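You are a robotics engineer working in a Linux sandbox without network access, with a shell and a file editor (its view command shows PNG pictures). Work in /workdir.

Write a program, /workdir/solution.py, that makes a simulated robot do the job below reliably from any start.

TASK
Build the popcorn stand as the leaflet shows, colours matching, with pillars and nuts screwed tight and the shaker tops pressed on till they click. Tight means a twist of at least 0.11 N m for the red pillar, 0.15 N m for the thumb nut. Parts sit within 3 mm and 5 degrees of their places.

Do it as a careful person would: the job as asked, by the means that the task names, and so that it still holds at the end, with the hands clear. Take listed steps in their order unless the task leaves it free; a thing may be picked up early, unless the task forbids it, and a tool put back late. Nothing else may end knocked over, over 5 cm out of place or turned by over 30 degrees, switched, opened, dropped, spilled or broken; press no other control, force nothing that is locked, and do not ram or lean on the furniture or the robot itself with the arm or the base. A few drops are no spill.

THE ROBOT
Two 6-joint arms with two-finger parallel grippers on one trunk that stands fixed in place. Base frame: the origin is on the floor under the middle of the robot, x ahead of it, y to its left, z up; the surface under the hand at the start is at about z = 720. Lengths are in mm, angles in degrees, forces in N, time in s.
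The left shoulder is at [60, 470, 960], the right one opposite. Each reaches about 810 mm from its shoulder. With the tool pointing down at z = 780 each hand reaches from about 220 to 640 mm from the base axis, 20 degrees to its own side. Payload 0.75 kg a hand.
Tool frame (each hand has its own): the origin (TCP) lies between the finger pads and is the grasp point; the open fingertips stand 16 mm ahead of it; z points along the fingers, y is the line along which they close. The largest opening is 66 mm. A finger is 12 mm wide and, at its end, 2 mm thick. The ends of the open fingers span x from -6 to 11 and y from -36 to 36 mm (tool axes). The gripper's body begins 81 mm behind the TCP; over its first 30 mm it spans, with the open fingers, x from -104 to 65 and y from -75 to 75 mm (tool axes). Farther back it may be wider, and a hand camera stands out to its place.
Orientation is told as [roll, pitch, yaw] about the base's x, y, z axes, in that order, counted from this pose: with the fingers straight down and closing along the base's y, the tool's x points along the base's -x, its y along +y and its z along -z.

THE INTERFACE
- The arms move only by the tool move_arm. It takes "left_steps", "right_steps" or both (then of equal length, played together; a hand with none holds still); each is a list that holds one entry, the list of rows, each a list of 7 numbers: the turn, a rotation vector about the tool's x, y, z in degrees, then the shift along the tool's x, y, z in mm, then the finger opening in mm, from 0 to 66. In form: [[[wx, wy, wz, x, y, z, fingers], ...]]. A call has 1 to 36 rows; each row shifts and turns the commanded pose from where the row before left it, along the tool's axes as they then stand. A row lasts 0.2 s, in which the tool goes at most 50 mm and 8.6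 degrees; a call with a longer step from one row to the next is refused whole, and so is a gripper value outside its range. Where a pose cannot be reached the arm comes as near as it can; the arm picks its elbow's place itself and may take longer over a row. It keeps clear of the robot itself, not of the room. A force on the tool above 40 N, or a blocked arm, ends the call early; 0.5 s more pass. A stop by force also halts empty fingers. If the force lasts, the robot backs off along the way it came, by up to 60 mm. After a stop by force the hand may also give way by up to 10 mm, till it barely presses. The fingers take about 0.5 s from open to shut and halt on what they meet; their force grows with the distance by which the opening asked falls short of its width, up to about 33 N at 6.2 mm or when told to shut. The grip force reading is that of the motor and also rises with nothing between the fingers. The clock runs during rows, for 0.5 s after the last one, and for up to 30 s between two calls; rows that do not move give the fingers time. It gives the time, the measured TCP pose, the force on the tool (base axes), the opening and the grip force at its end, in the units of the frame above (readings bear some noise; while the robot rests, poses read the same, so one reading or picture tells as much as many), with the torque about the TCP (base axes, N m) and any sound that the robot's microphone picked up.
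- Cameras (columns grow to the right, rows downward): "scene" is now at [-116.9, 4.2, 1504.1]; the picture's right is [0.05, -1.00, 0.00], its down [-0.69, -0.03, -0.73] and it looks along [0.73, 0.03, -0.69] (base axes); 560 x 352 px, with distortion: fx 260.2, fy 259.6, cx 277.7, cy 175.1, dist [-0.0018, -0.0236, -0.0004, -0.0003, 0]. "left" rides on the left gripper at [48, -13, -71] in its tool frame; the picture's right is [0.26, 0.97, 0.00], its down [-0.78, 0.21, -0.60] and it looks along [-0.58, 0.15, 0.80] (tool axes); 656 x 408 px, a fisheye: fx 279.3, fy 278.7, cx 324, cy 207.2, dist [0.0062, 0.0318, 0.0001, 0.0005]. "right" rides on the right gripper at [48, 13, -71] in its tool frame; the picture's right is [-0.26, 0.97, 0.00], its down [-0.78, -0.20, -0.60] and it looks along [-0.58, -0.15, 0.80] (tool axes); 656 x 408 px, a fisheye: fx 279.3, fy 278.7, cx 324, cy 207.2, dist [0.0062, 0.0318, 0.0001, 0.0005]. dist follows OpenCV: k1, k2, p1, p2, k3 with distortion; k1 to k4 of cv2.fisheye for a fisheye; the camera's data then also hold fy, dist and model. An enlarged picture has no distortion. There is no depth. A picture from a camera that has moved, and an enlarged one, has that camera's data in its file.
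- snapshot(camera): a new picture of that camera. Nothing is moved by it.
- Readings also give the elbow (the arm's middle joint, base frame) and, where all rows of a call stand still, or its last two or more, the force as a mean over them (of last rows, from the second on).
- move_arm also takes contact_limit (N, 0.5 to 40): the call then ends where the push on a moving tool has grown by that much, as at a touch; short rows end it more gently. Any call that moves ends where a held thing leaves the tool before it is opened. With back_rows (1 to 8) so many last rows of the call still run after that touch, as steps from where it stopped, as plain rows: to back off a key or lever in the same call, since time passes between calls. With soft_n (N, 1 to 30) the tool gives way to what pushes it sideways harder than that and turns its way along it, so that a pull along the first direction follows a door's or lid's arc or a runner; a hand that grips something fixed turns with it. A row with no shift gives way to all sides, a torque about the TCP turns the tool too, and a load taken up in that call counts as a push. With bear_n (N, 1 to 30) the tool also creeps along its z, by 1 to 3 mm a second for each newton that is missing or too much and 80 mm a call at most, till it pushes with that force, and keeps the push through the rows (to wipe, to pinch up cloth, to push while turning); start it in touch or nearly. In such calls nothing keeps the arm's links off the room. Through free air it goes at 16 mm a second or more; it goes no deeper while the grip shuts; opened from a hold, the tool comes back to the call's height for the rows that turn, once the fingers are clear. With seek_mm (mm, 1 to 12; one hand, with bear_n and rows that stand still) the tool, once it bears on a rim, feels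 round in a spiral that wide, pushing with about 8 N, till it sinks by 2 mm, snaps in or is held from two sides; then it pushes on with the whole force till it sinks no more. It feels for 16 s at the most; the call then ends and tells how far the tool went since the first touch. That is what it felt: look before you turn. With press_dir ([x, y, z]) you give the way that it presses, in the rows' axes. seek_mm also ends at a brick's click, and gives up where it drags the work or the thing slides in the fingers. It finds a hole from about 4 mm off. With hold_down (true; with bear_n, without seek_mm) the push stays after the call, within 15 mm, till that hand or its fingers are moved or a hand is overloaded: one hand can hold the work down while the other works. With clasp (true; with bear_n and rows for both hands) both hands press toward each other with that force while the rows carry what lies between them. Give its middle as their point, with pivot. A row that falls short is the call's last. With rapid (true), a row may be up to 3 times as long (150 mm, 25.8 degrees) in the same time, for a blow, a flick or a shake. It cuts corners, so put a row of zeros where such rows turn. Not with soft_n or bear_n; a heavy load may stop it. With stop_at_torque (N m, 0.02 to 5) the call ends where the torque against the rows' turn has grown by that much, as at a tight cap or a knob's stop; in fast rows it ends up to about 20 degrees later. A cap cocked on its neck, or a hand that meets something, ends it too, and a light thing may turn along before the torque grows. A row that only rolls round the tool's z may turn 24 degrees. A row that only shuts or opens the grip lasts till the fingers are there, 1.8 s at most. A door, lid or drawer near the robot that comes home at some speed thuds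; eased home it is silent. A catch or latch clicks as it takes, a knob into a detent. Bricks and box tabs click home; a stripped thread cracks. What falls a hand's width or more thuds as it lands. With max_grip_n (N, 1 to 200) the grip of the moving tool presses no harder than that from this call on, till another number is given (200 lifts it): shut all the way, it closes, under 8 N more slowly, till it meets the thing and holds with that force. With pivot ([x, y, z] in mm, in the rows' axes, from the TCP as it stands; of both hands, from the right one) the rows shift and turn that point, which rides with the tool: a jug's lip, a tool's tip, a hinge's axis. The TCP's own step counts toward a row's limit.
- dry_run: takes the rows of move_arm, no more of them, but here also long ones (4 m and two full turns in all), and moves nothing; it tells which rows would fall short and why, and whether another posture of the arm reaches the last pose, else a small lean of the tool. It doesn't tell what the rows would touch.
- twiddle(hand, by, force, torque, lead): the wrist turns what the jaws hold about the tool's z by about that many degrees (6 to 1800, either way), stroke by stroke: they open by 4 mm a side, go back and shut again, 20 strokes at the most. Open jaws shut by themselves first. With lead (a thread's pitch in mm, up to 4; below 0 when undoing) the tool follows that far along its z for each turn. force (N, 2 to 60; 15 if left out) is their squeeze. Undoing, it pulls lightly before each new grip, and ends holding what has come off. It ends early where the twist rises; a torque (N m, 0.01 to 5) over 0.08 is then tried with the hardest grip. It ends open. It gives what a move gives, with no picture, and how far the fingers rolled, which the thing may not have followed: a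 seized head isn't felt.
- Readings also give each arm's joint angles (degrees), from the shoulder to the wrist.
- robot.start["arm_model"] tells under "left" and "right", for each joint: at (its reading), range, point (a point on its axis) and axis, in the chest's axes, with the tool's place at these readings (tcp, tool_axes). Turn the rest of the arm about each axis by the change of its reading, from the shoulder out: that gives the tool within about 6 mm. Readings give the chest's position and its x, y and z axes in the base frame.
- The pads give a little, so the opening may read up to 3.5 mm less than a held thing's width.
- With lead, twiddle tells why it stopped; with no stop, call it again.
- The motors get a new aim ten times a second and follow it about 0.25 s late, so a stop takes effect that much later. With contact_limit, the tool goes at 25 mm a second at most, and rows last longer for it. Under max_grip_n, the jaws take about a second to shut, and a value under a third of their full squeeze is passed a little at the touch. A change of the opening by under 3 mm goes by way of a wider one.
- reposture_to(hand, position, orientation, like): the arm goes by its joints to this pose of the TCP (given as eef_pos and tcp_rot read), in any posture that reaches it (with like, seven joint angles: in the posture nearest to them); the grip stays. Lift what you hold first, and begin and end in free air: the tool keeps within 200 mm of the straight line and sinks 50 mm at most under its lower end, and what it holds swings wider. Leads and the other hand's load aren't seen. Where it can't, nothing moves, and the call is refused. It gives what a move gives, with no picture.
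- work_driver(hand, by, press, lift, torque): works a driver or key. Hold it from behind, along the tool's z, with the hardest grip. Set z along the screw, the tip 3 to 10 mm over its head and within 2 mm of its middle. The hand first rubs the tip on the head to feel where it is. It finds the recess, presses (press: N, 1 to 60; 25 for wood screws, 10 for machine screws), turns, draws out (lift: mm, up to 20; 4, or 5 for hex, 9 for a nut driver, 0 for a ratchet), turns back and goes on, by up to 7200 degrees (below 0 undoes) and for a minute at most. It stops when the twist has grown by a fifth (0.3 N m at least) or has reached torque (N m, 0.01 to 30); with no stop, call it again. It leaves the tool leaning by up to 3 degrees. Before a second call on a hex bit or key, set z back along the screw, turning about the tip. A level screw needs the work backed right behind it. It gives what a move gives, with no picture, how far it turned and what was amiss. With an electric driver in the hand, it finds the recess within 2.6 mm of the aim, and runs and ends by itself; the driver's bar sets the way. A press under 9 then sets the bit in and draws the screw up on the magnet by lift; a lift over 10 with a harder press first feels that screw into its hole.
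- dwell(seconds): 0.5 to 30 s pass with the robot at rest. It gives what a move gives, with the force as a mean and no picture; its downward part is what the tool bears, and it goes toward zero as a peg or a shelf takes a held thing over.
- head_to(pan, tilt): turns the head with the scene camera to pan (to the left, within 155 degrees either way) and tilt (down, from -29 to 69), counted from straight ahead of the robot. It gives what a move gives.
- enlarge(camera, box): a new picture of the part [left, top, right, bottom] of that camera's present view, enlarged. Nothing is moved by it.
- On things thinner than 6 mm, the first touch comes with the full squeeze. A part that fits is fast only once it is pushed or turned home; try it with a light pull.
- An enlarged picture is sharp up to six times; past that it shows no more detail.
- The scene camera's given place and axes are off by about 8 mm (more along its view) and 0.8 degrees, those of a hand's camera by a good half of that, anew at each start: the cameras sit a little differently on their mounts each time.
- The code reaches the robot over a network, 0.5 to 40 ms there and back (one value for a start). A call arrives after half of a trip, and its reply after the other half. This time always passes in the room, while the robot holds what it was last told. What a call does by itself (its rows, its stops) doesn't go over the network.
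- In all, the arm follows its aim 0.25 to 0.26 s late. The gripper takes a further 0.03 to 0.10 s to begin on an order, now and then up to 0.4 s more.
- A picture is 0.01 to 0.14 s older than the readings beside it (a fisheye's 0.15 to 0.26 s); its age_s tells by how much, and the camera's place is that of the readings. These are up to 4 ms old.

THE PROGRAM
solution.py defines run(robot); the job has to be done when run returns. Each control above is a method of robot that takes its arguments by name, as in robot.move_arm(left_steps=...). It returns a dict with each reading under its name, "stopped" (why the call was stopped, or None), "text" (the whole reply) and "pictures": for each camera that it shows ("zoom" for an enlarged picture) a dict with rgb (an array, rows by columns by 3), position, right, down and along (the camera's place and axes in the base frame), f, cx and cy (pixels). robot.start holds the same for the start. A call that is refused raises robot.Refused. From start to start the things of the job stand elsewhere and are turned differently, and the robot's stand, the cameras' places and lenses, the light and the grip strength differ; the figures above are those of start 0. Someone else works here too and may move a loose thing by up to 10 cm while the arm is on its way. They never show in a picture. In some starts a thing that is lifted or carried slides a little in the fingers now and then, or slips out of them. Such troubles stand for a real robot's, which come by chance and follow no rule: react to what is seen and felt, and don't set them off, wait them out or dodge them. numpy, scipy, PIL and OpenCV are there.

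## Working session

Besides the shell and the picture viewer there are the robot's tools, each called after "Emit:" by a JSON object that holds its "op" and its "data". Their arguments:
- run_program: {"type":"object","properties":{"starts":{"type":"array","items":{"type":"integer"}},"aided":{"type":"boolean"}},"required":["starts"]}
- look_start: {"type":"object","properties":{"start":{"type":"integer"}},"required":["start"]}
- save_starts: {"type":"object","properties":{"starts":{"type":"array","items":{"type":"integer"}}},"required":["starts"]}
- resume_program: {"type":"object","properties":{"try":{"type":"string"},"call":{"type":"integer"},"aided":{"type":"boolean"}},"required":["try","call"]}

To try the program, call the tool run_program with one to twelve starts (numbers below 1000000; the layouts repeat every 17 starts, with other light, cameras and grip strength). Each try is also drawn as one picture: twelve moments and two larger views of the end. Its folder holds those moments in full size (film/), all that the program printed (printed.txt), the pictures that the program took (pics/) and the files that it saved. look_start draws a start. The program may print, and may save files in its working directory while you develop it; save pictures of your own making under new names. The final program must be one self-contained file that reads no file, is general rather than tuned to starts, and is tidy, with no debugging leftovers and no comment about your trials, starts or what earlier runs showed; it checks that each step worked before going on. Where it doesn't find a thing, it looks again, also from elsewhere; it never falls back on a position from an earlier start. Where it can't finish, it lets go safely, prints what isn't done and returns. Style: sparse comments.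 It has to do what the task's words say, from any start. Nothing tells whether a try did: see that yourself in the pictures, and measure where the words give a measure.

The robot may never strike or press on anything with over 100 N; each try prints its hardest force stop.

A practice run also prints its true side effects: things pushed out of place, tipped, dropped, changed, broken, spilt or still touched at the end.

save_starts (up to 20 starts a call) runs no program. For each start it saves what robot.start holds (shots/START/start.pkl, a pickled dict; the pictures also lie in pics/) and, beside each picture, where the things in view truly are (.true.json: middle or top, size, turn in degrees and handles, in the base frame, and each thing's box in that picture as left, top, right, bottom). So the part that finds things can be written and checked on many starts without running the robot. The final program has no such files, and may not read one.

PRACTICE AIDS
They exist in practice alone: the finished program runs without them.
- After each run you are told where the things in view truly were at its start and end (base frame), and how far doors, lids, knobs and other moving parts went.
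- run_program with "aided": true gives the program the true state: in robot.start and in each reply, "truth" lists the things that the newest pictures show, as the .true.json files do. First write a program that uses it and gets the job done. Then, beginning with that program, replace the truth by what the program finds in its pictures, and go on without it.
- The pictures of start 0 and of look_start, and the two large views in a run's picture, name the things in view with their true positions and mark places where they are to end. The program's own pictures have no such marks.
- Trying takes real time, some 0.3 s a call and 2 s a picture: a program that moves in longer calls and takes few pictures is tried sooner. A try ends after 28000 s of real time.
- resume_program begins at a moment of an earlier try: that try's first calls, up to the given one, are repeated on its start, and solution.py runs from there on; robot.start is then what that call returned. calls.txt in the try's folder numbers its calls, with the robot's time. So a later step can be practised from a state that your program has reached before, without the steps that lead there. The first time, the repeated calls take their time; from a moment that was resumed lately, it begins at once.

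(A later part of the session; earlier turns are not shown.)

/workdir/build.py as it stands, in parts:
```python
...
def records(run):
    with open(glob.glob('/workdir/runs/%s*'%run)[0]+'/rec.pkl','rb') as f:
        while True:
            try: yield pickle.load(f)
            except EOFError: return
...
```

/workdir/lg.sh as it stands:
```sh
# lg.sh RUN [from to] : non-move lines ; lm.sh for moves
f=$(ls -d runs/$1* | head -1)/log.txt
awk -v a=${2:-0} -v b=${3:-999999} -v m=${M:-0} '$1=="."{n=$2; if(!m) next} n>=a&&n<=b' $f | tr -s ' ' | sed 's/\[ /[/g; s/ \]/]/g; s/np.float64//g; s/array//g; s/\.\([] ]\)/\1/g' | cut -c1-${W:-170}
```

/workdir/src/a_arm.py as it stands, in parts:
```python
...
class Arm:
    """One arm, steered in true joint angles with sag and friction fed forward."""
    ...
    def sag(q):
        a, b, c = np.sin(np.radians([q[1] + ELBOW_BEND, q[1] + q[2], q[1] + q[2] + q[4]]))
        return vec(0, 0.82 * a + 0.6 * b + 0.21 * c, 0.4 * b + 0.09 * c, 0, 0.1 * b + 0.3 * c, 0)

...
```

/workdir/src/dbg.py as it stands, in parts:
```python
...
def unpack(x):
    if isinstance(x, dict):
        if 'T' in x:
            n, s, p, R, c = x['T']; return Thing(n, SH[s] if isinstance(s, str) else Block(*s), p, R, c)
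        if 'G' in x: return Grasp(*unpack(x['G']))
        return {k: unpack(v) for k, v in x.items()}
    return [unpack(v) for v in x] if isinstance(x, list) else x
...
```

View /workdir/runs/031_start14/film.png

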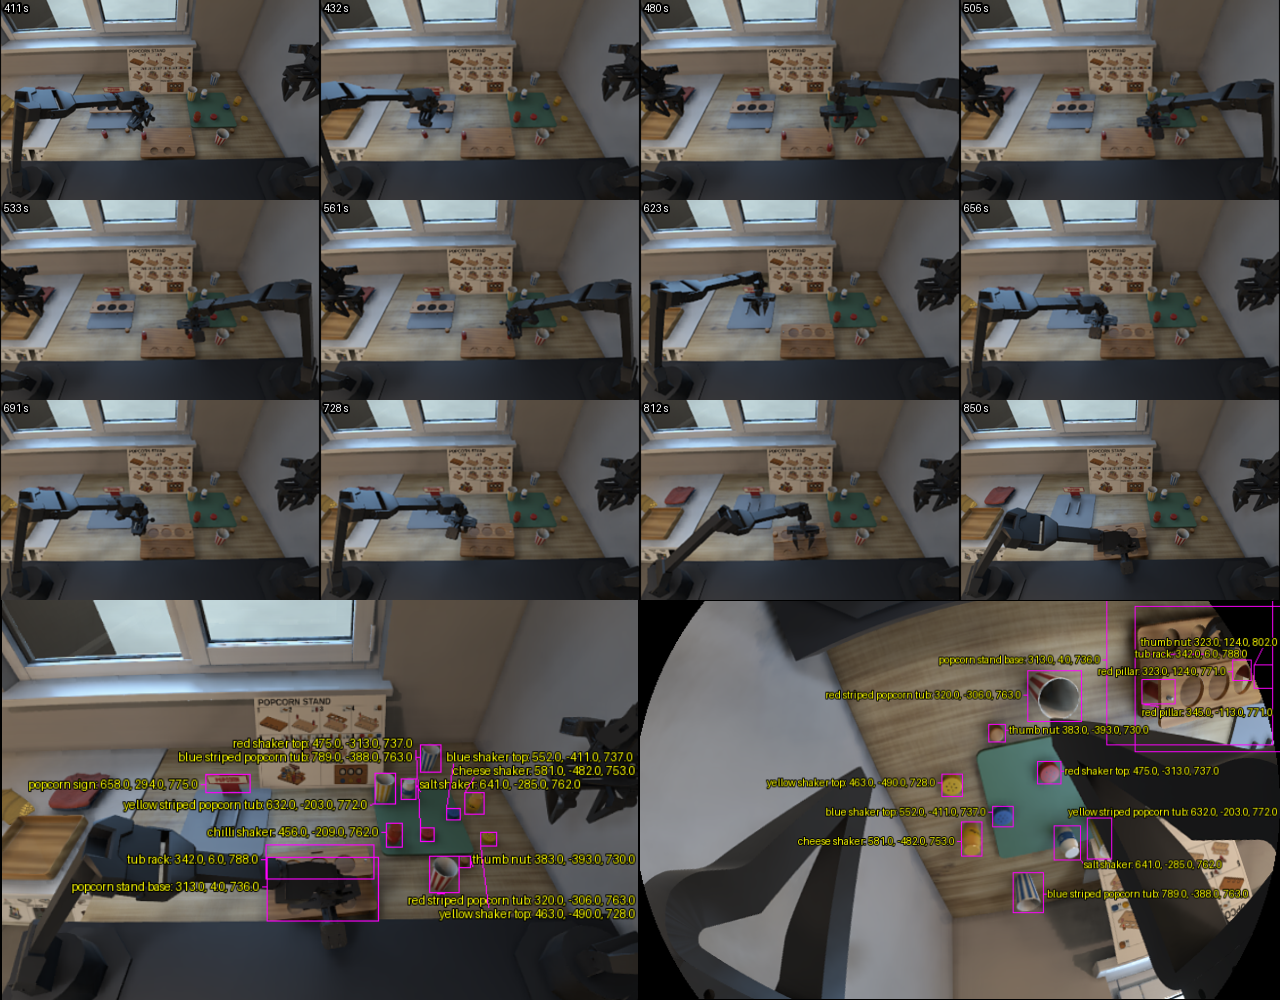

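```bash
cd /workdir && M=1 W=150 bash lg.sh 031 317 335 | grep -v fit; echo; M=1 W=140 bash lg.sh 031 388 436| grep -v fit; echo; M=1 W=140 bash lg.sh 031 506 592 | grep -v fit
```

```text
  318 l slide<grip 4 t 420.2 p [387.2 284.3 790.2] z [2.5 18.3] q6 -135 F [0.8 -2.1 3.1] T [0.15 0.14 0.07] w 65.6 0.2 
  319 l settle<grip 1 t 420.9 p [386.2 282.6 791.2] z [2.3 17.8] q6 -134 F [3 -1.6 -5] T [-0.17 -0.17 -0.05] w 65.6 0.1 
  320 l settle<grip 1 t 421.7 p [384.7 284.1 791.9] z [1.9 18.3] q6 -134 F [0.5 1.3 -3.6] T [-0.17 -0.14 -0.1] w 65.6 0.0 
  321 l settle<grip 1 t 422.4 p [384.5 283.7 792] z [1.9 18.3] q6 -134 F [2.2 -2.2 -4.8] T [-0.16 -0.14 -0.06] w 65.6 0.1 
  322 l settle<grip 1 t 423.2 p [383.5 282.7 792.1] z [1.6 18] q6 -133 F [0.2 -0.1 -3] T [-0.06 -0.06 -0.04] w 65.6 0.1 
  323 l settle<grip 1 t 424.0 p [383.5 282.8 792.2] z [1.6 18] q6 -133 F [-0.1 0.1 -3] T [-0.07 -0.03 -0.03] w 65.6 0.0 
  324 l settle<grip 1 t 424.7 p [383.7 282.6 792.3] z [1.6 18] q6 -133 F [0.5 0.1 -4.1] T [-0.05 -0.06 -0.05] w 65.6 0.1 
  325 l look<grip 1 t 425.4 p [383.7 282.6 792.5] z [1.6 18] q6 -133 F [0.7 -0.4 -2.5] T [-0.07 0 0] w 65.6 0.1 
  327 l fingers<grip 2 t 426.7 p [383.8 282.5 792.5] z [1.6 18] q6 -133 F [1.3 -0.7 -3.2] T [-0.02 0.07 0.06] w 45.8 0.1 
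  328 l slide<grip 6 t 428.8 p [394 280.4 783.5] z [4.3 16.9] q6 -134 F [-0.6 1.4 0.7] T [-0.12 -0.12 -0.11] w 45.8 0.0 stopped in row 6 (left hand): 
SETBACK 328 stopped in row 6 (left hand): the force on the tool passed its limit at 43 N (the readings are from after the stop); the commanded pose is
  329 l ease<recover 1 t 429.6 p [391.4 275.1 786.4] z [4.6 16.4] q6 -134 F [5.2 -4.6 -4.3] T [-0.03 -0.08 -0.06] w 45.8 0.0 {'stops so far': '1, the 
  330 l fingers<recover 2 t 430.7 p [390.7 274.6 787.2] z [4.6 16.2] q6 -134 F [3.8 -2.6 -4.7] T [-0.09 -0.1 -0.08] w 57.6 0.1 {'stops so far': '1, th
  331 l withdraw<recover 6 t 432.4 p [382.4 252.5 846.8] z [5.2 15] q6 -134 F [0 0.2 -5] T [-0.13 -0.19 -0.06] w 57.6 0.0 {'stops so far': '1, the har
  333 r ease<recover 1 t 433.9 p [246.9 -431.1 1134.5] z [-0.2 -0.1] q6 12 F [-0.3 -0.2 -0.1] T [-0.02 -0.03 0.01] w 62.1 0.0 {'stops so far': '1, the
  334 r fingers<recover 2 t 434.8 p [246.9 -431.1 1134.5] z [-0.2 -0.1] q6 12 F [-0.7 -0.1 -1.5] T [0.11 -0.14 0.06] w 65.9 0.2 {'stops so far': '1, t
  335 r withdraw<recover 6 t 436.6 p [249.6 -431.2 1188] z [-0.9 -0.2] q6 11 F [-2.8 -0.2 -6] T [0.05 -0.16 -0.01] w 65.9 0.0 {'stops so far': '1, the
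STEP 336 t 437.3 real 19 mount right pillar

  389 r settle<insert 1 t 505.4 p [340.8 -156.2 790.1] z [-1.7 -0.8] q6 -134 F [0.2 0.4 2.6] T [-0.19 0.11 0.05] w 23.7 21.7 {'stops so far'
  390 r settle<insert 1 t 506.1 p [340.7 -155.8 789.5] z [-1.6 -0.7] q6 -134 F [1 -0.2 2.3] T [-0.19 0.09 0.06] w 23.7 22.0 {'stops so far':
  391 r settle<insert 1 t 506.9 p [340.6 -155.9 789.4] z [-1.6 -0.7] q6 -134 F [0.4 0.7 2.7] T [-0.2 0.09 0.01] w 23.7 22.0 {'stops so far':
  392 r settle<insert 1 t 507.6 p [340.4 -155.3 788.2] z [-1.5 -0.4] q6 -134 F [1.7 1.7 1.8] T [-0.17 0.08 0.01] w 23.7 22.1 {'stops so far'
  393 r settle<insert 1 t 508.4 p [340.8 -154.7 789.5] z [-1.7 -0.5] q6 -134 F [-4.6 -5.8 1.4] T [0.12 -0.18 0.04] w 23.7 21.8 {'stops so fa
  394 r settle<insert 1 t 509.1 p [340.9 -154.1 790.1] z [-1.7 -0.4] q6 -134 F [-5.1 -3.3 1.1] T [0.09 -0.12 0] w 23.7 21.6 {'stops so far':
  395 r lower<insert 1 t 509.8 p [340.2 -154.8 786.6] z [-1.6 -0.2] q6 -134 F [-0.5 0.1 1.9] T [-0.05 -0.04 0.06] w 23.7 21.5 {'stops so far
  396 r lower<insert 1 t 510.6 p [341.7 -155.3 784.3] z [-1.5 -0.5] q6 -134 F [-4.4 -4.3 2.2] T [-0.13 0.19 -0.02] w 23.7 22.1 {'stops so fa
  397 r lower<insert 1 t 511.3 p [342.1 -155.3 781.7] z [-1.6 -0.4] q6 -134 F [1.3 2.1 2.9] T [-0.21 0.09 0.02] w 23.7 22.0 {'stops so far':
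  398 r lower<insert 1 t 512.0 p [342.1 -155.4 779.6] z [-1.6 -0.4] q6 -134 F [2.2 0.6 2.9] T [-0.17 0.08 0.03] w 23.7 21.7 {'stops so far':
  399 r roll<screw 12 t 515.0 p [341.9 -156.9 777.5] z [-1.6 -0.4] q6 135 F [1.1 -1.4 5.4] T [0.11 -0.06 0.01] w 23.7 22.2 {'stops so far': 
  400 r ease<screw 1 t 515.7 p [341.8 -156.7 777.5] z [-1.6 -0.4] q6 135 F [-0.1 -0.2 -0.2] T [0.16 -0.13 -0.01] w 23.7 21.6 {'stops so far'
  401 r fingers<screw 2 t 516.8 p [341.8 -156.6 777.6] z [-1.6 -0.4] q6 135 F [0.2 -0.4 -1.8] T [0.06 0.03 0] w 35.8 0.1 {'stops so far': '1
  402 r roll<screw 12 t 519.8 p [342.4 -156.3 777.7] z [-1.4 -0.4] q6 -134 F [-1.1 0.2 0] T [0.06 -0.01 -0.04] w 35.8 0.1 {'stops so far': '
  403 r settle<screw 1 t 520.6 p [341.4 -156.2 777.8] z [-0.2 -0.2] q6 -134 F [6.1 6.3 -4.1] T [-0.15 0.17 -0.02] w 35.8 0.1 {'stops so far'
  404 r settle<screw 1 t 521.3 p [341.6 -156.6 776.8] z [0.1 -0.1] q6 -134 F [4.6 6.2 -3.8] T [-0.07 0.19 -0.05] w 35.8 0.1 {'stops so far':
  405 r fingers<screw 2 t 522.5 p [341.5 -156.4 777] z [0.3 -0.2] q6 -134 F [3 4.6 0.2] T [0.14 0.06 -0.06] w 23.7 22.1 {'stops so far': '1,
  406 r roll<screw 12 t 526.6 p [340.1 -156.5 776.8] z [0.1 -0.2] q6 134 F [-0.8 1 0.1] T [0.06 -0.26 0.1] w 23.7 21.9 {'stops so far': '1, 
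  407 r ease<screw 1 t 527.3 p [340.6 -156.4 776.9] z [0.2 -0.2] q6 134 F [-1.5 -1.8 0.1] T [0.02 0.07 0.04] w 23.7 22.4 {'stops so far': '1
  408 r fingers<screw 2 t 528.5 p [340.8 -156.5 777.1] z [0.3 -0.2] q6 135 F [-0.9 -0.1 -0.5] T [-0.07 0.16 -0.05] w 35.8 0.0 {'stops so far
  409 r roll<screw 12 t 531.6 p [340.5 -156.4 777.3] z [0.2 -0.2] q6 -135 F [-1.6 -1.7 -0.5] T [0.03 -0.04 0.01] w 35.8 0.1 {'stops so far':
  410 r fingers<screw 2 t 532.8 p [340.8 -156.7 777.3] z [0.2 -0.2] q6 -135 F [-1.8 -1.2 0.6] T [0.09 0.02 0.02] w 23.7 22.2 {'stops so far'
  411 r roll<screw 12 t 536.5 p [341 -156.6 776.9] z [0.4 -0.2] q6 135 F [-1.8 -2.4 -0.6] T [-0.02 0 -0.01] w 23.7 22.0 {'stops so far': '1,
  412 r ease<screw 1 t 537.2 p [341 -156.5 776.9] z [0.4 -0.2] q6 135 F [-1.6 -2.8 0.5] T [0.19 -0.12 0] w 23.7 22.4 {'stops so far': '1, th
  413 r fingers<screw 2 t 538.4 p [341.1 -156.5 777] z [0.4 -0.2] q6 135 F [0 -0.2 0.4] T [-0.09 0.14 -0.04] w 35.5 0.1 {'stops so far': '1,
  414 r roll<screw 12 t 541.3 p [341.3 -156.3 776.9] z [0.4 -0.2] q6 -135 F [-3.7 -3.1 -1.4] T [0.16 -0.16 0.03] w 35.5 0.0 {'stops so far':
  415 r fingers<screw 2 t 542.4 p [341.3 -156.4 776.9] z [0.4 -0.2] q6 -135 F [-0.1 -1 0.3] T [-0.03 0.08 -0.05] w 23.7 22.3 {'stops so far'
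  416 r roll<screw 12 t 546.7 p [340.7 -155.9 776.4] z [0.5 -0.1] q6 135 F [-1.1 -1.2 -0.3] T [0 -0.13 0.04] w 23.7 22.1 {'stops so far': '1
  417 r ease<screw 1 t 547.4 p [340.9 -156 776.2] z [0.5 -0.1] q6 135 F [2.7 1.6 3.6] T [-0.22 0.24 -0.05] w 23.7 22.0 {'stops so far': '1, 
  418 r fingers<screw 2 t 549.5 p [340.4 -155.5 776.2] z [0.4 0.1] q6 134 F [0 -0.9 0.6] T [0.01 -0.05 0.04] w 35.8 0.0 {'stops so far': '1,
  419 r roll<screw 12 t 552.6 p [340.9 -154.8 776.5] z [0.6 0.1] q6 -135 F [-1.2 -1 -0.6] T [0.01 -0.04 0.05] w 35.8 0.1 {'stops so far': '1
  420 r settle<screw 1 t 553.3 p [341.1 -154.9 776.6] z [0.6 0.1] q6 -135 F [-0.4 0.5 -2.7] T [0.06 -0.12 0.02] w 35.8 0.3 {'stops so far': 
  421 r settle<screw 1 t 554.1 p [341.1 -154.9 776.6] z [0.6 0.1] q6 -135 F [0 0.5 -1.3] T [0 -0.11 0.02] w 35.8 0.1 {'stops so far': '1, th
  422 r settle<screw 1 t 554.8 p [341.8 -156.5 776.6] z [0 0.4] q6 -135 F [-1.8 -0.6 -0.3] T [0.11 -0.15 0.05] w 35.8 0.0 {'stops so far': '
  423 r settle<screw 1 t 555.5 p [340.6 -155.7 776.5] z [0.2 0.1] q6 -135 F [-0.1 -0.7 -0.9] T [0.06 0 -0.04] w 35.8 0.1 {'stops so far': '1
  424 r fingers<screw 2 t 556.7 p [340.8 -156.1 776.4] z [0.2 0.1] q6 -136 F [-0.4 -0.1 -0.3] T [-0.13 -0.17 0.02] w 23.7 21.3 {'stops so fa
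  425 r roll<screw 12 t 560.2 p [340.3 -156.2 776.2] z [0.1 0] q6 135 F [0.5 -0.9 -0.2] T [-0.03 -0.02 0.07] w 23.7 22.1 {'stops so far': '1
  426 r ease<screw 1 t 561.0 p [340.2 -156.2 776.2] z [0 0.1] q6 135 F [-3.6 -3.6 -0.5] T [0.08 -0.29 0.08] w 23.7 22.1 {'stops so far': '1,
  427 r fingers<screw 2 t 562.5 p [339.8 -155.6 776.3] z [-0.1 0.3] q6 135 F [-0.7 -1 -0.3] T [-0.03 -0.05 0.01] w 35.8 0.1 {'stops so far':
  428 r roll<screw 12 t 565.5 p [341.3 -156.2 776.1] z [0.2 0.2] q6 -134 F [-0.9 -0.6 -0.7] T [0.12 -0.08 -0.01] w 35.8 0.1 {'stops so far':
  429 r settle<screw 1 t 566.3 p [340.2 -155.9 776.1] z [-0.1 0.2] q6 -135 F [0.5 -1 0.4] T [-0.04 -0.01 0.08] w 35.8 0.1 {'stops so far': '
  430 r fingers<screw 2 t 567.4 p [340.2 -155.7 776.1] z [-0.2 0.3] q6 -135 F [0.1 -1.3 -0.9] T [0 -0.1 0.05] w 23.7 22.5 {'stops so far': '
  431 r roll<screw 12 t 570.6 p [339.9 -155.7 776.3] z [-0.5 0.5] q6 25 F [-0.1 0.3 0.6] T [-0.07 -0.08 -0.06] w 23.7 22.1 stopped in row 8 
  432 r roll<screw 1 t 571.3 p [339.9 -155.7 776.3] z [-0.4 0.3] q6 26 F [0.7 -0.7 0.2] T [-0.07 -0.13 0.29] w 23.7 22.2 {'stops so far': '1
 tight right pillar [0.29]
  433 r ease<screw 1 t 572.2 p [339 -155.8 776.4] z [-0.4 0.1] q6 27 F [-0.4 -2.7 -6.3] T [0.05 -0.07 0.15] w 23.7 22.1 {'stops so far': '1,
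  434 r fingers<screw 2 t 573.4 p [339 -155.3 776.8] z [-0.5 0.2] q6 28 F [0.8 0.7 -3.8] T [-0.11 0.01 0.08] w 35.5 0.0 {'stops so far': '1,
  435 r withdraw<screw 6 t 575.1 p [342.4 -151.9 838.1] z [0.1 0.9] q6 27 F [0.3 0 -5.3] T [0.22 -0.12 -0.05] w 35.5 0.0 {'stops so far': '1
  436 r look<sight 1 t 575.9 p [342.4 -151.9 838.4] z [0.1 0.9] q6 27 F [0.7 1.2 -5.1] T [0.17 -0.13 -0.06] w 35.5 0.1 {'stops so far': '1, 
 confirm right pillar [1.96 0.09 -0.52] 0.6
STEP 437 t 575.9 real 123 mount rack

  507 l settle<insert 1 t 644.0 p [340.3 88.1 822.7] z [-0.4 -0.1] q6 -133 F [1.4 -2.2 2.3] T [0.24 0.07 -0.04] w 22.7 22.3 {'stops so far':
  508 l settle<insert 1 t 644.8 p [341.7 87 823.8] z [-0.2 -0.3] q6 -133 F [-5.2 6.2 0.8] T [-0.2 -0.09 0.02] w 22.7 22.1 {'stops so far': '
  509 l settle<insert 1 t 645.5 p [341.8 86.7 823.9] z [-0.1 -0.3] q6 -133 F [-3.4 5.9 0] T [-0.19 -0.05 0.02] w 22.7 22.0 {'stops so far': 
  510 l settle<insert 1 t 646.4 p [341.7 87.4 824.9] z [-0.3 -0] q6 -133 F [-3.1 4.6 0.3] T [0.03 0.11 0.05] w 22.7 22.6 {'stops so far': '1
  511 l settle<insert 1 t 647.2 p [342.4 86.8 824.3] z [-0.1 -0.2] q6 -133 F [0.8 0.2 1.2] T [-0.14 -0.04 0] w 22.7 22.2 {'stops so far': '1
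  512 l settle<insert 1 t 647.9 p [341.4 88.3 823.1] z [-0.2 0] q6 -133 F [1.3 -2.3 1.5] T [-0.02 0.03 0.02] w 22.7 22.0 {'stops so far': '1
  513 l lower<insert 1 t 648.8 p [341.1 88.1 820.8] z [-0.2 -0.2] q6 -133 F [-0.5 1.8 2] T [0.03 -0.02 -0.01] w 22.7 21.9 {'stops so far': '
  514 l lower<insert 1 t 649.5 p [342 87.1 818.5] z [-0.1 -0.3] q6 -133 F [-4.7 6.5 0.8] T [0.07 0.13 0.01] w 22.7 22.2 {'stops so far': '1,
  515 l lower<insert 1 t 650.2 p [342.2 87.2 817.1] z [-0 -0.3] q6 -133 F [1.9 -1.4 8.8] T [0.13 0.22 0.04] w 22.7 22.3 {'stops so far': '1,
  516 l lower<insert 1 t 651.0 p [342.3 87.3 817] z [-0.1 -0.3] q6 -133 F [0.5 -0.5 9.7] T [0.06 -0.01 0.03] w 22.7 22.5 {'stops so far': '1
  517 l lower<insert 1 t 651.7 p [342.3 87.2 817] z [-0.1 -0.3] q6 -133 F [-1 1.9 10.6] T [-0.07 -0.02 0.02] w 22.7 21.7 {'stops so far': '1
  518 l roll<screw 12 t 655.4 p [339.1 85.5 815.4] z [-0 -0.3] q6 134 F [-0.2 -0.8 13.2] T [0.12 0.16 0.09] w 22.7 22.1 {'stops so far': '1,
  519 l ease<screw 1 t 656.3 p [339 85.4 815.3] z [0 -0.3] q6 134 F [0.8 -2 4.6] T [0.27 0.11 0.06] w 22.7 22.0 {'stops so far': '1, the har
  520 l fingers<screw 2 t 657.2 p [339.6 84.4 815.3] z [0.2 -0.6] q6 134 F [2.6 -5 0.9] T [0.16 0.12 0.02] w 35.5 0.1 {'stops so far': '1, t
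  521 l roll<screw 12 t 660.4 p [338.9 85 815.3] z [0 -0.4] q6 -135 F [0.5 -0.1 -0.5] T [-0.04 0 0] w 35.5 0.1 {'stops so far': '1, the hard
  522 l fingers<screw 2 t 661.5 p [340 85.5 815.6] z [0.2 -0.3] q6 -135 F [-0.5 1.7 -0.2] T [-0.09 -0.01 0] w 22.4 22.2 {'stops so far': '1,
  523 l roll<screw 12 t 664.4 p [339.8 86.2 814.8] z [0.1 -0.3] q6 135 F [-2.2 2.5 -0.6] T [0.08 -0.07 0.01] w 22.4 22.2 {'stops so far': '1
  524 l ease<screw 1 t 665.2 p [339.8 86.2 814.8] z [0 -0.3] q6 135 F [-2.2 4.1 0] T [0 -0.14 0.05] w 22.4 22.2 {'stops so far': '1, the har
  525 l fingers<screw 2 t 666.3 p [339.9 85.6 815] z [0.2 -0.5] q6 135 F [0.6 -2.8 -0.6] T [0.19 0.11 0] w 35.5 0.0 {'stops so far': '1, the
  526 l roll<screw 12 t 669.2 p [340.3 85.4 815.3] z [0.2 -0.5] q6 -135 F [1.1 -2.3 0.2] T [0.1 0.06 0.01] w 35.5 0.0 {'stops so far': '1, t
  527 l settle<screw 1 t 670.0 p [339.8 86.2 814.2] z [0.2 -0.4] q6 -135 F [1.7 -1.5 1.5] T [0.16 0.16 0.03] w 35.5 0.0 {'stops so far': '1,
  528 l fingers<screw 2 t 671.1 p [339.7 86.2 814.1] z [0.2 -0.4] q6 -135 F [0.7 -1.3 3.8] T [0.02 0.07 0.05] w 22.4 22.1 {'stops so far': '
  529 l roll<screw 12 t 674.1 p [339.3 86.2 813.2] z [0.1 -0.3] q6 135 F [-0.1 -0.8 3.9] T [0.3 0.16 -0.01] w 22.4 21.9 {'stops so far': '1,
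  530 l ease<screw 1 t 674.9 p [339.3 86.2 813.1] z [0.3 -0.2] q6 134 F [0.5 -0.7 -0.5] T [0.09 0.19 0.07] w 22.4 21.8 {'stops so far': '1, 
  531 l fingers<screw 2 t 676.0 p [339.2 86.2 813.2] z [0.2 -0.2] q6 135 F [-2.1 4.4 -0.4] T [-0.16 -0.16 -0.05] w 35.5 0.1 {'stops so far':
  532 l roll<screw 12 t 679.0 p [339.6 85.7 813.2] z [0.3 -0.3] q6 -135 F [0.7 -1.3 -0.5] T [0.14 0.05 -0.02] w 35.5 0.0 {'stops so far': '1
  533 l fingers<screw 2 t 680.1 p [339.5 85.7 813.3] z [0.3 -0.3] q6 -135 F [-2.2 3.2 -0.1] T [-0.14 -0.17 -0.03] w 22.4 22.2 {'stops so far
  534 l roll<screw 12 t 683.0 p [339.2 86.3 812.7] z [0.2 -0.2] q6 134 F [-0.4 0.8 -0.5] T [0.35 0.08 -0.03] w 22.4 22.2 {'stops so far': '1
  535 l ease<screw 1 t 683.8 p [339.2 86.3 812.7] z [0.2 -0.2] q6 135 F [-2.6 1 -0.6] T [0.28 0.1 0.03] w 22.4 22.2 {'stops so far': '1, the
  536 l fingers<screw 2 t 684.7 p [339.6 86.7 812.6] z [0.3 -0.1] q6 134 F [0.3 -0.7 0.1] T [0.1 0.15 0.02] w 35.5 0.0 {'stops so far': '1, 
  537 l roll<screw 12 t 687.8 p [340.1 85.5 812.8] z [0.4 -0.5] q6 -134 F [2.9 -3.7 0.7] T [0.2 0.11 -0.05] w 35.5 0.1 {'stops so far': '1, 
  538 l settle<screw 1 t 688.5 p [339.9 85.5 812.7] z [0.4 -0.5] q6 -134 F [2.1 -1.6 -0.7] T [-0.01 -0.1 -0.06] w 35.5 0.1 {'stops so far': 
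  539 l settle<screw 1 t 689.2 p [339.7 85.4 812.7] z [0.3 -0.5] q6 -135 F [-0.4 -2.3 -0.6] T [-0.04 -0.06 -0.04] w 35.5 0.0 {'stops so far'
  540 l settle<screw 1 t 690.0 p [339.3 86 812.3] z [0.2 -0.4] q6 -135 F [2.9 -4.5 -1.2] T [0.05 0 -0.04] w 35.5 0.1 {'stops so far': '1, th
  541 l fingers<screw 2 t 691.1 p [338.7 86 812.7] z [0.2 -0.3] q6 -135 F [-2.5 1.2 -1] T [-0.29 -0.28 0.03] w 22.4 22.1 {'stops so far': '1
  542 l roll<screw 12 t 694.0 p [338.7 86.8 811.9] z [0.2 -0.1] q6 134 F [1.4 -2.4 -0.4] T [0.32 0.17 -0.02] w 22.4 21.8 {'stops so far': '1
  543 l ease<screw 1 t 694.8 p [338.6 86.9 811.6] z [0.2 -0.1] q6 135 F [0.6 -2 0.6] T [0.02 -0.01 0.04] w 22.4 22.2 {'stops so far': '1, th
  544 l fingers<screw 2 t 695.7 p [338.5 86.9 811.6] z [0.2 -0.2] q6 135 F [0.2 -1 -0.7] T [-0.08 -0.13 0.03] w 35.5 0.1 {'stops so far': '1
  545 l roll<screw 12 t 698.7 p [339.2 86.8 811.6] z [0.4 -0.2] q6 -135 F [0.7 -0.4 0.3] T [0 -0.14 -0.04] w 35.5 0.0 {'stops so far': '1, t
  546 l fingers<screw 2 t 699.9 p [338.4 86.8 811.6] z [0.2 -0.1] q6 -135 F [-1.6 2.1 0] T [0.05 -0.02 -0.04] w 22.4 21.9 {'stops so far': '
  547 l roll<screw 12 t 702.8 p [337.5 87.4 810.8] z [0.2 0.1] q6 134 F [2.4 -3.1 1.3] T [0.31 0.22 0.04] w 22.4 21.8 {'stops so far': '1, t
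  548 l ease<screw 1 t 703.5 p [337.6 87.4 810.8] z [0.2 0.1] q6 135 F [2.4 -3 0.6] T [0.18 -0.02 0.02] w 22.4 22.3 {'stops so far': '1, the
  549 l fingers<screw 2 t 704.7 p [337.5 87.5 810.7] z [0.2 0.1] q6 135 F [1.6 -1.7 -0.8] T [0.11 0 0.03] w 35.5 0.0 {'stops so far': '1, th
  550 l roll<screw 12 t 707.6 p [337.5 87.5 810.5] z [0.2 0] q6 -135 F [1.2 -1.3 1.4] T [0.01 0.02 0.03] w 35.5 0.0 {'stops so far': '1, the
  551 l fingers<screw 2 t 708.8 p [337.4 87.4 810.5] z [0.2 0] q6 -135 F [2.5 -2.2 1.1] T [0.19 -0.01 -0.01] w 22.4 22.2 {'stops so far': '1
  552 l roll<screw 12 t 711.7 p [337.3 87.4 809.8] z [0.2 -0.1] q6 134 F [-0.7 0 0] T [-0.01 0.05 0.03] w 22.4 22.3 {'stops so far': '1, the
  553 l ease<screw 1 t 712.4 p [337.2 87.3 809.8] z [0.2 -0.1] q6 134 F [-1 -0.6 1.1] T [0.04 0.18 0.07] w 22.4 21.5 {'stops so far': '1, th
  554 l fingers<screw 2 t 713.6 p [337.3 87.3 809.8] z [0.2 -0.1] q6 135 F [0.9 -0.7 1.1] T [0.18 0.04 -0.01] w 35.5 0.0 {'stops so far': '1
  555 l roll<screw 12 t 716.5 p [342 94.2 809] z [0.2 0.7] q6 -134 F [-2.2 7.6 1.2] T [-0.13 -0.11 -0.11] w 35.5 0.6 {'stops so far': '1, th
  556 l settle<screw 1 t 717.3 p [342.2 94.1 809] z [0.2 0.6] q6 -134 F [-1.9 7.1 0.7] T [0.22 0.11 -0.07] w 35.5 0.1 {'stops so far': '1, t
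  557 l settle<screw 1 t 718.1 p [342.6 92.1 809.1] z [0.4 0.1] q6 -134 F [-0.4 4.8 0.5] T [0.24 0.06 -0.16] w 35.5 0.5 {'stops so far': '1,
  558 l settle<screw 1 t 718.8 p [342.2 92 809.2] z [0.2 -0] q6 -134 F [-1.2 9.2 0.8] T [-0.09 -0.19 -0.12] w 35.5 0.3 {'stops so far': '1, 
  559 l settle<screw 1 t 719.6 p [340.6 91.2 809.1] z [0.1 0.1] q6 -134 F [-2.3 8.4 -0.8] T [-0.08 -0.15 -0.14] w 35.5 0.7 {'stops so far': 
  560 l settle<screw 1 t 720.3 p [334.3 85.4 809.6] z [0 -0.2] q6 -135 F [-0.6 4.4 -0.6] T [0.22 0.09 0] w 35.8 0.0 {'stops so far': '1, the
  561 l settle<screw 1 t 721.0 p [334.1 84.3 810.2] z [0 -0.4] q6 -135 F [-1.7 2.6 0.2] T [0.23 0.02 -0.02] w 35.5 0.7 {'stops so far': '1, 
  562 l fingers<screw 2 t 722.2 p [336.2 84.7 810.3] z [0.2 -0.5] q6 -135 F [1.5 -0.3 -0.6] T [0.21 0.21 -0.03] w 22.4 21.5 {'stops so far':
  563 l roll<screw 12 t 726.3 p [338.5 86.2 810] z [0.2 -0.5] q6 134 F [0.1 2.1 0.2] T [0.06 0.16 0.15] w 22.4 22.1 {'stops so far': '1, the
  564 l roll<screw 1 t 727.0 p [338.5 86.8 809.9] z [0.1 -0.3] q6 138 F [-3.6 7.4 0.5] T [-0.19 -0.07 0.19] w 22.4 22.1 {'stops so far': '1,
  565 l roll<screw 1 t 727.8 p [339.7 87.1 810.1] z [0.2 -0.4] q6 142 F [2 -0.6 0] T [0.27 0.08 0.14] w 22.4 22.4 {'stops so far': '1, the h
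  566 l roll<screw 1 t 728.5 p [339.7 87.8 809.8] z [0.1 -0.3] q6 146 F [-2.7 7.1 0.3] T [-0.2 -0.06 0.21] w 22.4 21.4 {'stops so far': '1, 
  567 l roll<screw 1 t 729.3 p [340.2 88.2 809.8] z [0.1 -0.3] q6 150 F [1.1 1.2 2.1] T [0.1 -0.03 0.2] w 22.4 22.1 {'stops so far': '1, the
  568 l roll<screw 1 t 730.0 p [340.4 88.5 809.8] z [0.1 -0.3] q6 155 F [1.4 2.8 1.7] T [0.08 -0.01 0.04] w 21.8 22.4 {'stops so far': '1, t
  569 l roll<screw 1 t 730.7 p [340.7 88.9 809.8] z [0.1 -0.3] q6 158 F [-1 5.9 2] T [-0.04 -0.14 0.16] w 21.1 22.2 {'stops so far': '1, the
  570 l roll<screw 1 t 731.6 p [340.8 89.3 809.5] z [0.1 -0.2] q6 162 F [0.6 2.7 -0.1] T [0.05 0.13 0.12] w 20.5 22.2 {'stops so far': '1, t
  571 l ease<screw 1 t 732.3 p [340.9 89.2 809.5] z [0 -0.2] q6 163 F [2.7 -1.2 2.4] T [0.33 -0.06 0.06] w 20.5 21.6 {'stops so far': '1, th
  572 l fingers<screw 2 t 733.4 p [338.4 87.4 809.9] z [0 -0.3] q6 163 F [-1 3.3 -0.4] T [-0.16 -0.15 -0.05] w 35.5 0.1 {'stops so far': '1,
  573 l roll<screw 13 t 736.6 p [338.8 83.7 810.9] z [0.3 -0.9] q6 -134 F [-0.6 1 0.8] T [-0.04 -0.06 -0.03] w 35.5 0.1 {'stops so far': '1,
  574 l settle<screw 1 t 737.3 p [338.1 85.2 808.9] z [0.1 -0.5] q6 -135 F [-1.7 1.6 4.9] T [-0.16 -0.07 0] w 35.8 0.2 {'stops so far': '1, 
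  575 l settle<screw 1 t 738.0 p [337.2 86.2 809.1] z [-0.1 -0.1] q6 -135 F [0.2 -0.1 0.1] T [-0.25 -0.13 0.01] w 35.8 0.4 {'stops so far': 
  576 l settle<screw 1 t 738.8 p [339.1 88.3 809.1] z [-0.2 0.1] q6 -135 F [4.3 -6.6 -2.9] T [0.06 0.04 0] w 35.5 0.0 {'stops so far': '1, t
  577 l settle<screw 1 t 739.5 p [339.3 88.4 809.2] z [-0.2 0.1] q6 -135 F [4.6 -6.7 -2.7] T [0.11 0.07 -0.05] w 35.5 0.0 {'stops so far': '
  578 l settle<screw 1 t 740.4 p [340.2 88.5 809.1] z [0.1 0] q6 -135 F [3.2 -3.8 -2.6] T [0.07 0.16 0.05] w 35.5 0.0 {'stops so far': '1, t
  579 l settle<screw 1 t 741.1 p [340.2 88.5 809.1] z [0.1 0] q6 -135 F [5.3 -6.9 -2.3] T [0.1 0.17 -0.01] w 35.5 0.2 {'stops so far': '1, t
  580 l fingers<screw 2 t 742.2 p [340 89.6 809.4] z [0.1 0.4] q6 -135 F [0.3 -1.6 -3.3] T [-0.22 -0.06 0.03] w 0.0 17.1 {'stops so far': '1
  581 l roll<screw 1 t 743.0 p [340.1 89.7 809.5] z [0.1 0.4] q6 -132 F [3.4 -4.4 -2.1] T [0.09 0.09 0.01] w 0.0 17.6 {'stops so far': '1, t
  582 l roll<screw 1 t 743.7 p [340.1 89.7 809.6] z [0.1 0.3] q6 -128 F [2.8 -3.7 -2.2] T [0.03 0.03 0.04] w 0.0 17.0 {'stops so far': '1, t
  583 l roll<screw 1 t 744.4 p [340.1 89.7 809.7] z [0.1 0.3] q6 -123 F [4.1 -7.1 -2.5] T [0.14 0.14 0.03] w 0.0 17.6 {'stops so far': '1, t
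  584 l roll<screw 1 t 745.2 p [340.1 89.8 809.8] z [0.1 0.3] q6 -120 F [2.9 -4.8 -2.2] T [0.07 0.09 0.02] w 0.0 17.9 {'stops so far': '1, t
  585 l roll<screw 1 t 745.9 p [340.1 89.7 809.9] z [0.1 0.3] q6 -115 F [2.5 -3.5 -2.4] T [0.03 0.07 0.02] w 0.0 17.4 {'stops so far': '1, t
SETBACK 585 the left nut does not get tight
  586 l ease<recover 1 t 746.6 p [340.6 89.8 810.1] z [0.2 0.4] q6 -116 F [2.1 -1.8 0] T [0.05 -0.04 -0.03] w 0.0 17.5 {'stops so far': '1, 
  587 l fingers<recover 2 t 747.8 p [340.2 89.6 810.1] z [0.1 0.3] q6 -116 F [-0.3 -0.1 -0.2] T [-0.14 -0.16 -0.05] w 12.2 0.1 {'stops so fa
  588 l withdraw<recover 6 t 749.5 p [338.8 90.2 862.5] z [0 0.4] q6 -116 F [0.6 -0.6 -4.1] T [-0.17 -0.18 -0.01] w 12.2 0.1 {'stops so far'
  590 r ease<recover 1 t 751.0 p [253.1 -431.9 1082.3] z [1 1.3] q6 9 F [-3.6 0.6 -3.2] T [-0.1 0.16 0.02] w 35.5 0.0 {'stops so far': '1, t
  591 r fingers<recover 2 t 752.6 p [253.1 -431.8 1082.4] z [1 1.3] q6 9 F [-0.8 -0.2 -1.1] T [0.11 -0.06 0] w 47.7 0.1 {'stops so far': '1,
  592 r withdraw<recover 6 t 754.3 p [257.2 -434.6 1134.9] z [0.6 1.7] q6 8 F [-2.9 -0.7 -4.2] T [-0.04 -0.19 -0.04] w 47.7 0.0 {'stops so f
STEP 593 t 755.0 real 281 mount left nut
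```

```bash
cd /workdir && export OMP_NUM_THREADS=1 OPENBLAS_NUM_THREADS=1 && python - <<'E'
from lib import *
for name,lo,hi in (('027',285,311),('031',311,345)):
    R=[unpack(r) for r in records(name)]
    for r in R:
        if r['kind']=='move' and lo<=r['n']<=hi and r['side']=='left': print(r['n'],'<'.join(r['who']),(r['aim']+Arm.sag(r['raw'])-r['raw']).round(1))
E
sed -n 305,316p runs/027_start14/calls.txt | cut -c1-200; head -5 runs/031_start14/calls.txt | cut -c1-200
```

```text
289 go<look_at [ 0.1  0.7 -0.  -0.1 -0.1 -0.4]
290 look<look_at [ 0.1  0.6  0.1 -0.1 -0.1 -0.4]
292 go<grip [-0.2 -0.8  0.2  0.  -0.  -0.3]
293 look<grip [-0.3 -0.7  0.1  0.   0.1 -0.3]
295 slide<grip [ 0.1  0.8  0.3 -0.2 -0.2 -0.1]
296 look<grip [ 0.1  0.8  0.3 -0.2 -0.2 -0.1]
298 fingers<grip [ 0.1  0.6  0.3  0.  -0.2 -0.1]
299 slide<grip [-0.3  1.  -0.6  0.   0.1  0.1]
300 settle<grip [-0.1  0.8 -0.4 -0.5 -0.1  0.3]
301 fingers<grip [-0.1  0.8 -0.4 -0.4 -0.1  0.2]
302 roll<screw [ -0.    0.9  -0.3  -0.4  -0.2 262.2]
303 roll<screw [-0.   1.1  0.3  0.1  0.1  3.1]
304 roll<screw [-0.1  1.1  0.3  0.1  0.1  3.1]
305 roll<screw [-0.1  1.1  0.3  0.1  0.2  3.2]
306 ease<screw [-0.1  0.1 -0.1 -0.1  0.1  0.3]
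307 fingers<screw [-0.1  0.1 -0.1 -0.1 -0.   0.2]
308 withdraw<screw [-0.2  0.2 -0.3  0.1  0.3  1.5]
309 look<sight [-0.2  0.2  0.   0.1  0.1  1.4]
310 look<sight [-0.2  0.2  0.1  0.1  0.1  1.4]
312 go<look_at [-1.3 -4.8  7.   0.4 -4.2 -7.2]
313 look<look_at [-1.3 -4.8  7.   0.5 -4.1 -7.2]
315 go<grip [-1.3  0.   2.7 -0.6  0.9 -6.8]
316 look<grip [-1.3  0.   2.7 -0.7  0.9 -6.9]
318 slide<grip [-0.9 -0.3  4.  -1.  -0.  -6.7]
319 settle<grip [-1.2 -1.7  3.7 -0.8  0.5 -6.9]
320 settle<grip [-1.1 -1.5  3.5 -1.   0.1 -6.7]
321 settle<grip [-1.1 -1.5  3.5 -1.1  0.1 -6.6]
322 settle<grip [-1.  -1.4  3.5 -0.9  0.1 -7. ]
323 settle<grip [-1.  -1.4  3.6 -0.8 -0.2 -6.6]
324 settle<grip [-0.9 -1.4  3.6 -0.8 -0.3 -6.6]
325 look<grip [-1.  -1.3  3.6 -0.8 -0.3 -6.6]
327 fingers<grip [-0.9 -1.3  3.6 -0.8 -0.2 -6.6]
328 slide<grip [ 0.   2.1  5.3 -0.8 -1.2 -9.1]
329 ease<recover [-0.1 -0.3  0.7 -0.4 -0.   0.4]
330 fingers<recover [-0.1 -0.1  0.6 -0.2 -0.   0.4]
331 withdraw<recover [-0.1 -0.2  0.  -0.2  0.3  0.3]
338 go<look_at [ 0.3 -0.6  0.5 -0.4 -0.2  0.6]
339 look<look_at [ 0.3 -0.5  0.3 -0.3  0.   0.2]
340 look<look_at [ 0.3 -0.5  0.3 -0.3  0.   0.2]
342 go<grip [-0.2  0.6  0.3  0.2 -0.5 -0.3]
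343 look<grip [-0.2  0.6  0.3  0.2 -0.4 -0.3]
345 slide<grip [-0.   0.5  0.6  0.4 -0.6 -0.2]
305 403.4 s move_arm
306 404.1 s move_arm
307 406.1 s move_arm
308 407.8 s move_arm
309 408.6 s move_arm
310 409.3 s move_arm
311 409.3 s snapshot
312 412.1 s move_arm
313 412.8 s move_arm
314 412.8 s snapshot
315 416.8 s move_arm
316 417.6 s move_arm
1 0.8 s reposture_to
2 1.5 s reposture_to
3 4.8 s move_arm
4 7.0 s move_arm
5 8.1 s head_to
```

```bash
cd /workdir && export OMP_NUM_THREADS=1 OPENBLAS_NUM_THREADS=1 && python - <<'E'
from lib import *
for name,lo,hi in (('027',310,316),('031',310,313)):
    R=[unpack(r) for r in records(name)]
    for r in R:
        if r['kind']=='move' and lo<=r['n']<=hi and r['side']=='left': print(name,r['n'],'<'.join(r['who']),(r['aim']+Arm.sag(r['raw'])-r['raw']).round(1),r['aim'].round(1),r['p'].round())
        if r['kind']=='state' and lo<=r['n']<=hi: print(name,'state',r['n'],r['step'],r['arms'][0]['aim'].round(1),r['arms'][0]['raw'].round(1))
E
M=1 W=200 bash lg.sh 031 311 313; M=1 W=200 bash lg.sh 027 310 313; ls runs | tail -8; head -c 600 runs/031_start14/printed.txt
```

```text
027 310 look<sight [-0.2  0.2  0.1  0.1  0.1  1.4] [ -54.3   33.2   83.     2.3   64.5 -117.6] [344.  81. 840.]
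027 state 311 ['mount', 'right pillar'] [ -54.3   33.2   83.     2.3   64.5 -117.6] [ -54.1   34.1   83.3    2.2   64.5 -119. ]
027 312 go<look_at [ 0.4  1.4 -1.   0.7  0.6  1. ] [ -20.3    2.4  124.9  -18.4   48.2 -123.7] [354. 308. 887.]
027 313 look<look_at [ 0.4  1.4 -1.1  0.8  0.7  1. ] [ -20.3    2.4  124.9  -18.4   48.2 -123.7] [354. 308. 887.]
027 315 go<grip [-0.3  2.5 -1.9  1.3  1.2  0.8] [ -33.2   32.    95.3    8.1   75.1 -164.3] [381. 284. 819.]
027 316 look<grip [-0.3  2.4 -1.8  1.3  1.1  0.8] [ -33.2   32.    95.3    8.1   75.1 -164.3] [381. 284. 819.]
031 state 311 ['get_bearings'] [ -54.3   33.2   83.     2.3   64.5 -117.6] [ -54.1   34.1   83.3    2.2   64.5 -119. ]
031 state 311 ['place_base'] [ -54.3   33.2   83.     2.3   64.5 -117.6] [ -54.1   34.1   83.3    2.2   64.5 -119. ]
031 state 311 ['mount', 'right pillar'] [ -54.3   33.2   83.     2.3   64.5 -117.6] [ -54.1   34.1   83.3    2.2   64.5 -119. ]
031 312 go<look_at [-1.3 -4.8  7.   0.4 -4.2 -7.2] [ -20.3    2.4  124.9  -18.4   48.2 -123.7] [383. 305. 885.]
031 313 look<look_at [-1.3 -4.8  7.   0.5 -4.1 -7.2] [ -20.3    2.4  124.9  -18.4   48.2 -123.7] [383. 305. 885.]
  312 l go<look_at 10 t 413.4 p [383.5 304.7 884.7] z [0.4 -16.4] q6 -117 F [6.5 -2.1 -1.1] T [0.09 0.18 -0.14] w 35.8 0.0 
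  313 l look<look_at 1 t 414.1 p [383.4 304.7 884.7] z [0.5 -16.5] q6 -117 F [6.4 -3.4 -1.5] T [0.07 0.2 -0.12] w 35.8 0.1 
 spot 314 right pillar 0.74 [367.4 301.6 750.4] tilt 0 ERR [4.4 1.6 -0.6] tilt 0
 shift right pillar ('left', (0.9), ([270., -145., 771]), 0)
  310 l look<sight 1 t 409.3 p [344.1 80.5 840.1] z [0.3 -0.4] q6 -120 F [-0.2 0.6 -4.2] T [-0.12 -0.19 -0.01] w 35.8 0.1 
 fit 311 sight base 0.92 d [2.1 0.2 0.5] r [0.1 0.1 -0.1] ERR [4.1 0.9 -0] tilt 0 yaw -0.3
 fit 311 confirm left pillar 0.61 d [1.6 0 -1.3] r [-0.2 0.4 -0] ERR [3.2 1.1 -0.5] tilt 0
 confirm left pillar [1.55 0 -1.31] 0.5
STEP 311 t 409.3 real 306 mount right pillar
  312 l go<look_at 10 t 412.1 p [353.9 307.7 886.8] z [3.1 -16.6] q6 -125 F [6.5 -2.8 -0.7] T [0.08 0.13 -0.06] w 35.8 0.0 
  313 l look<look_at 1 t 412.8 p [353.6 307.7 886.7] z [3.1 -16.6] q6 -125 F [6.5 -2.2 -1.1] T [0.07 0.11 -0.11] w 35.8 0.1 
 spot 314 right pillar 0.86 [367.9 301.9 750.6] tilt 1 ERR [4.9 1.9 -0.4] tilt 0
 shift right pillar ('left', (1.0), ([270., -145., 771]), 0)
025_start49
025_start50
026_start14
027_start14
028_start14
029_start14
030_start14
031_start14
t 850.3 ['328 stopped in row 6 (left hand): the force on the tool passed its limit at 43 N (the readings are from after the stop); the commanded pose is now the measured one', '585 the left nut does not get tight', '609 the left nut is no longer where it was', '638 the fingers did not get round the left nut', '659 left hand out of reach, approached as far as the arm can']
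```

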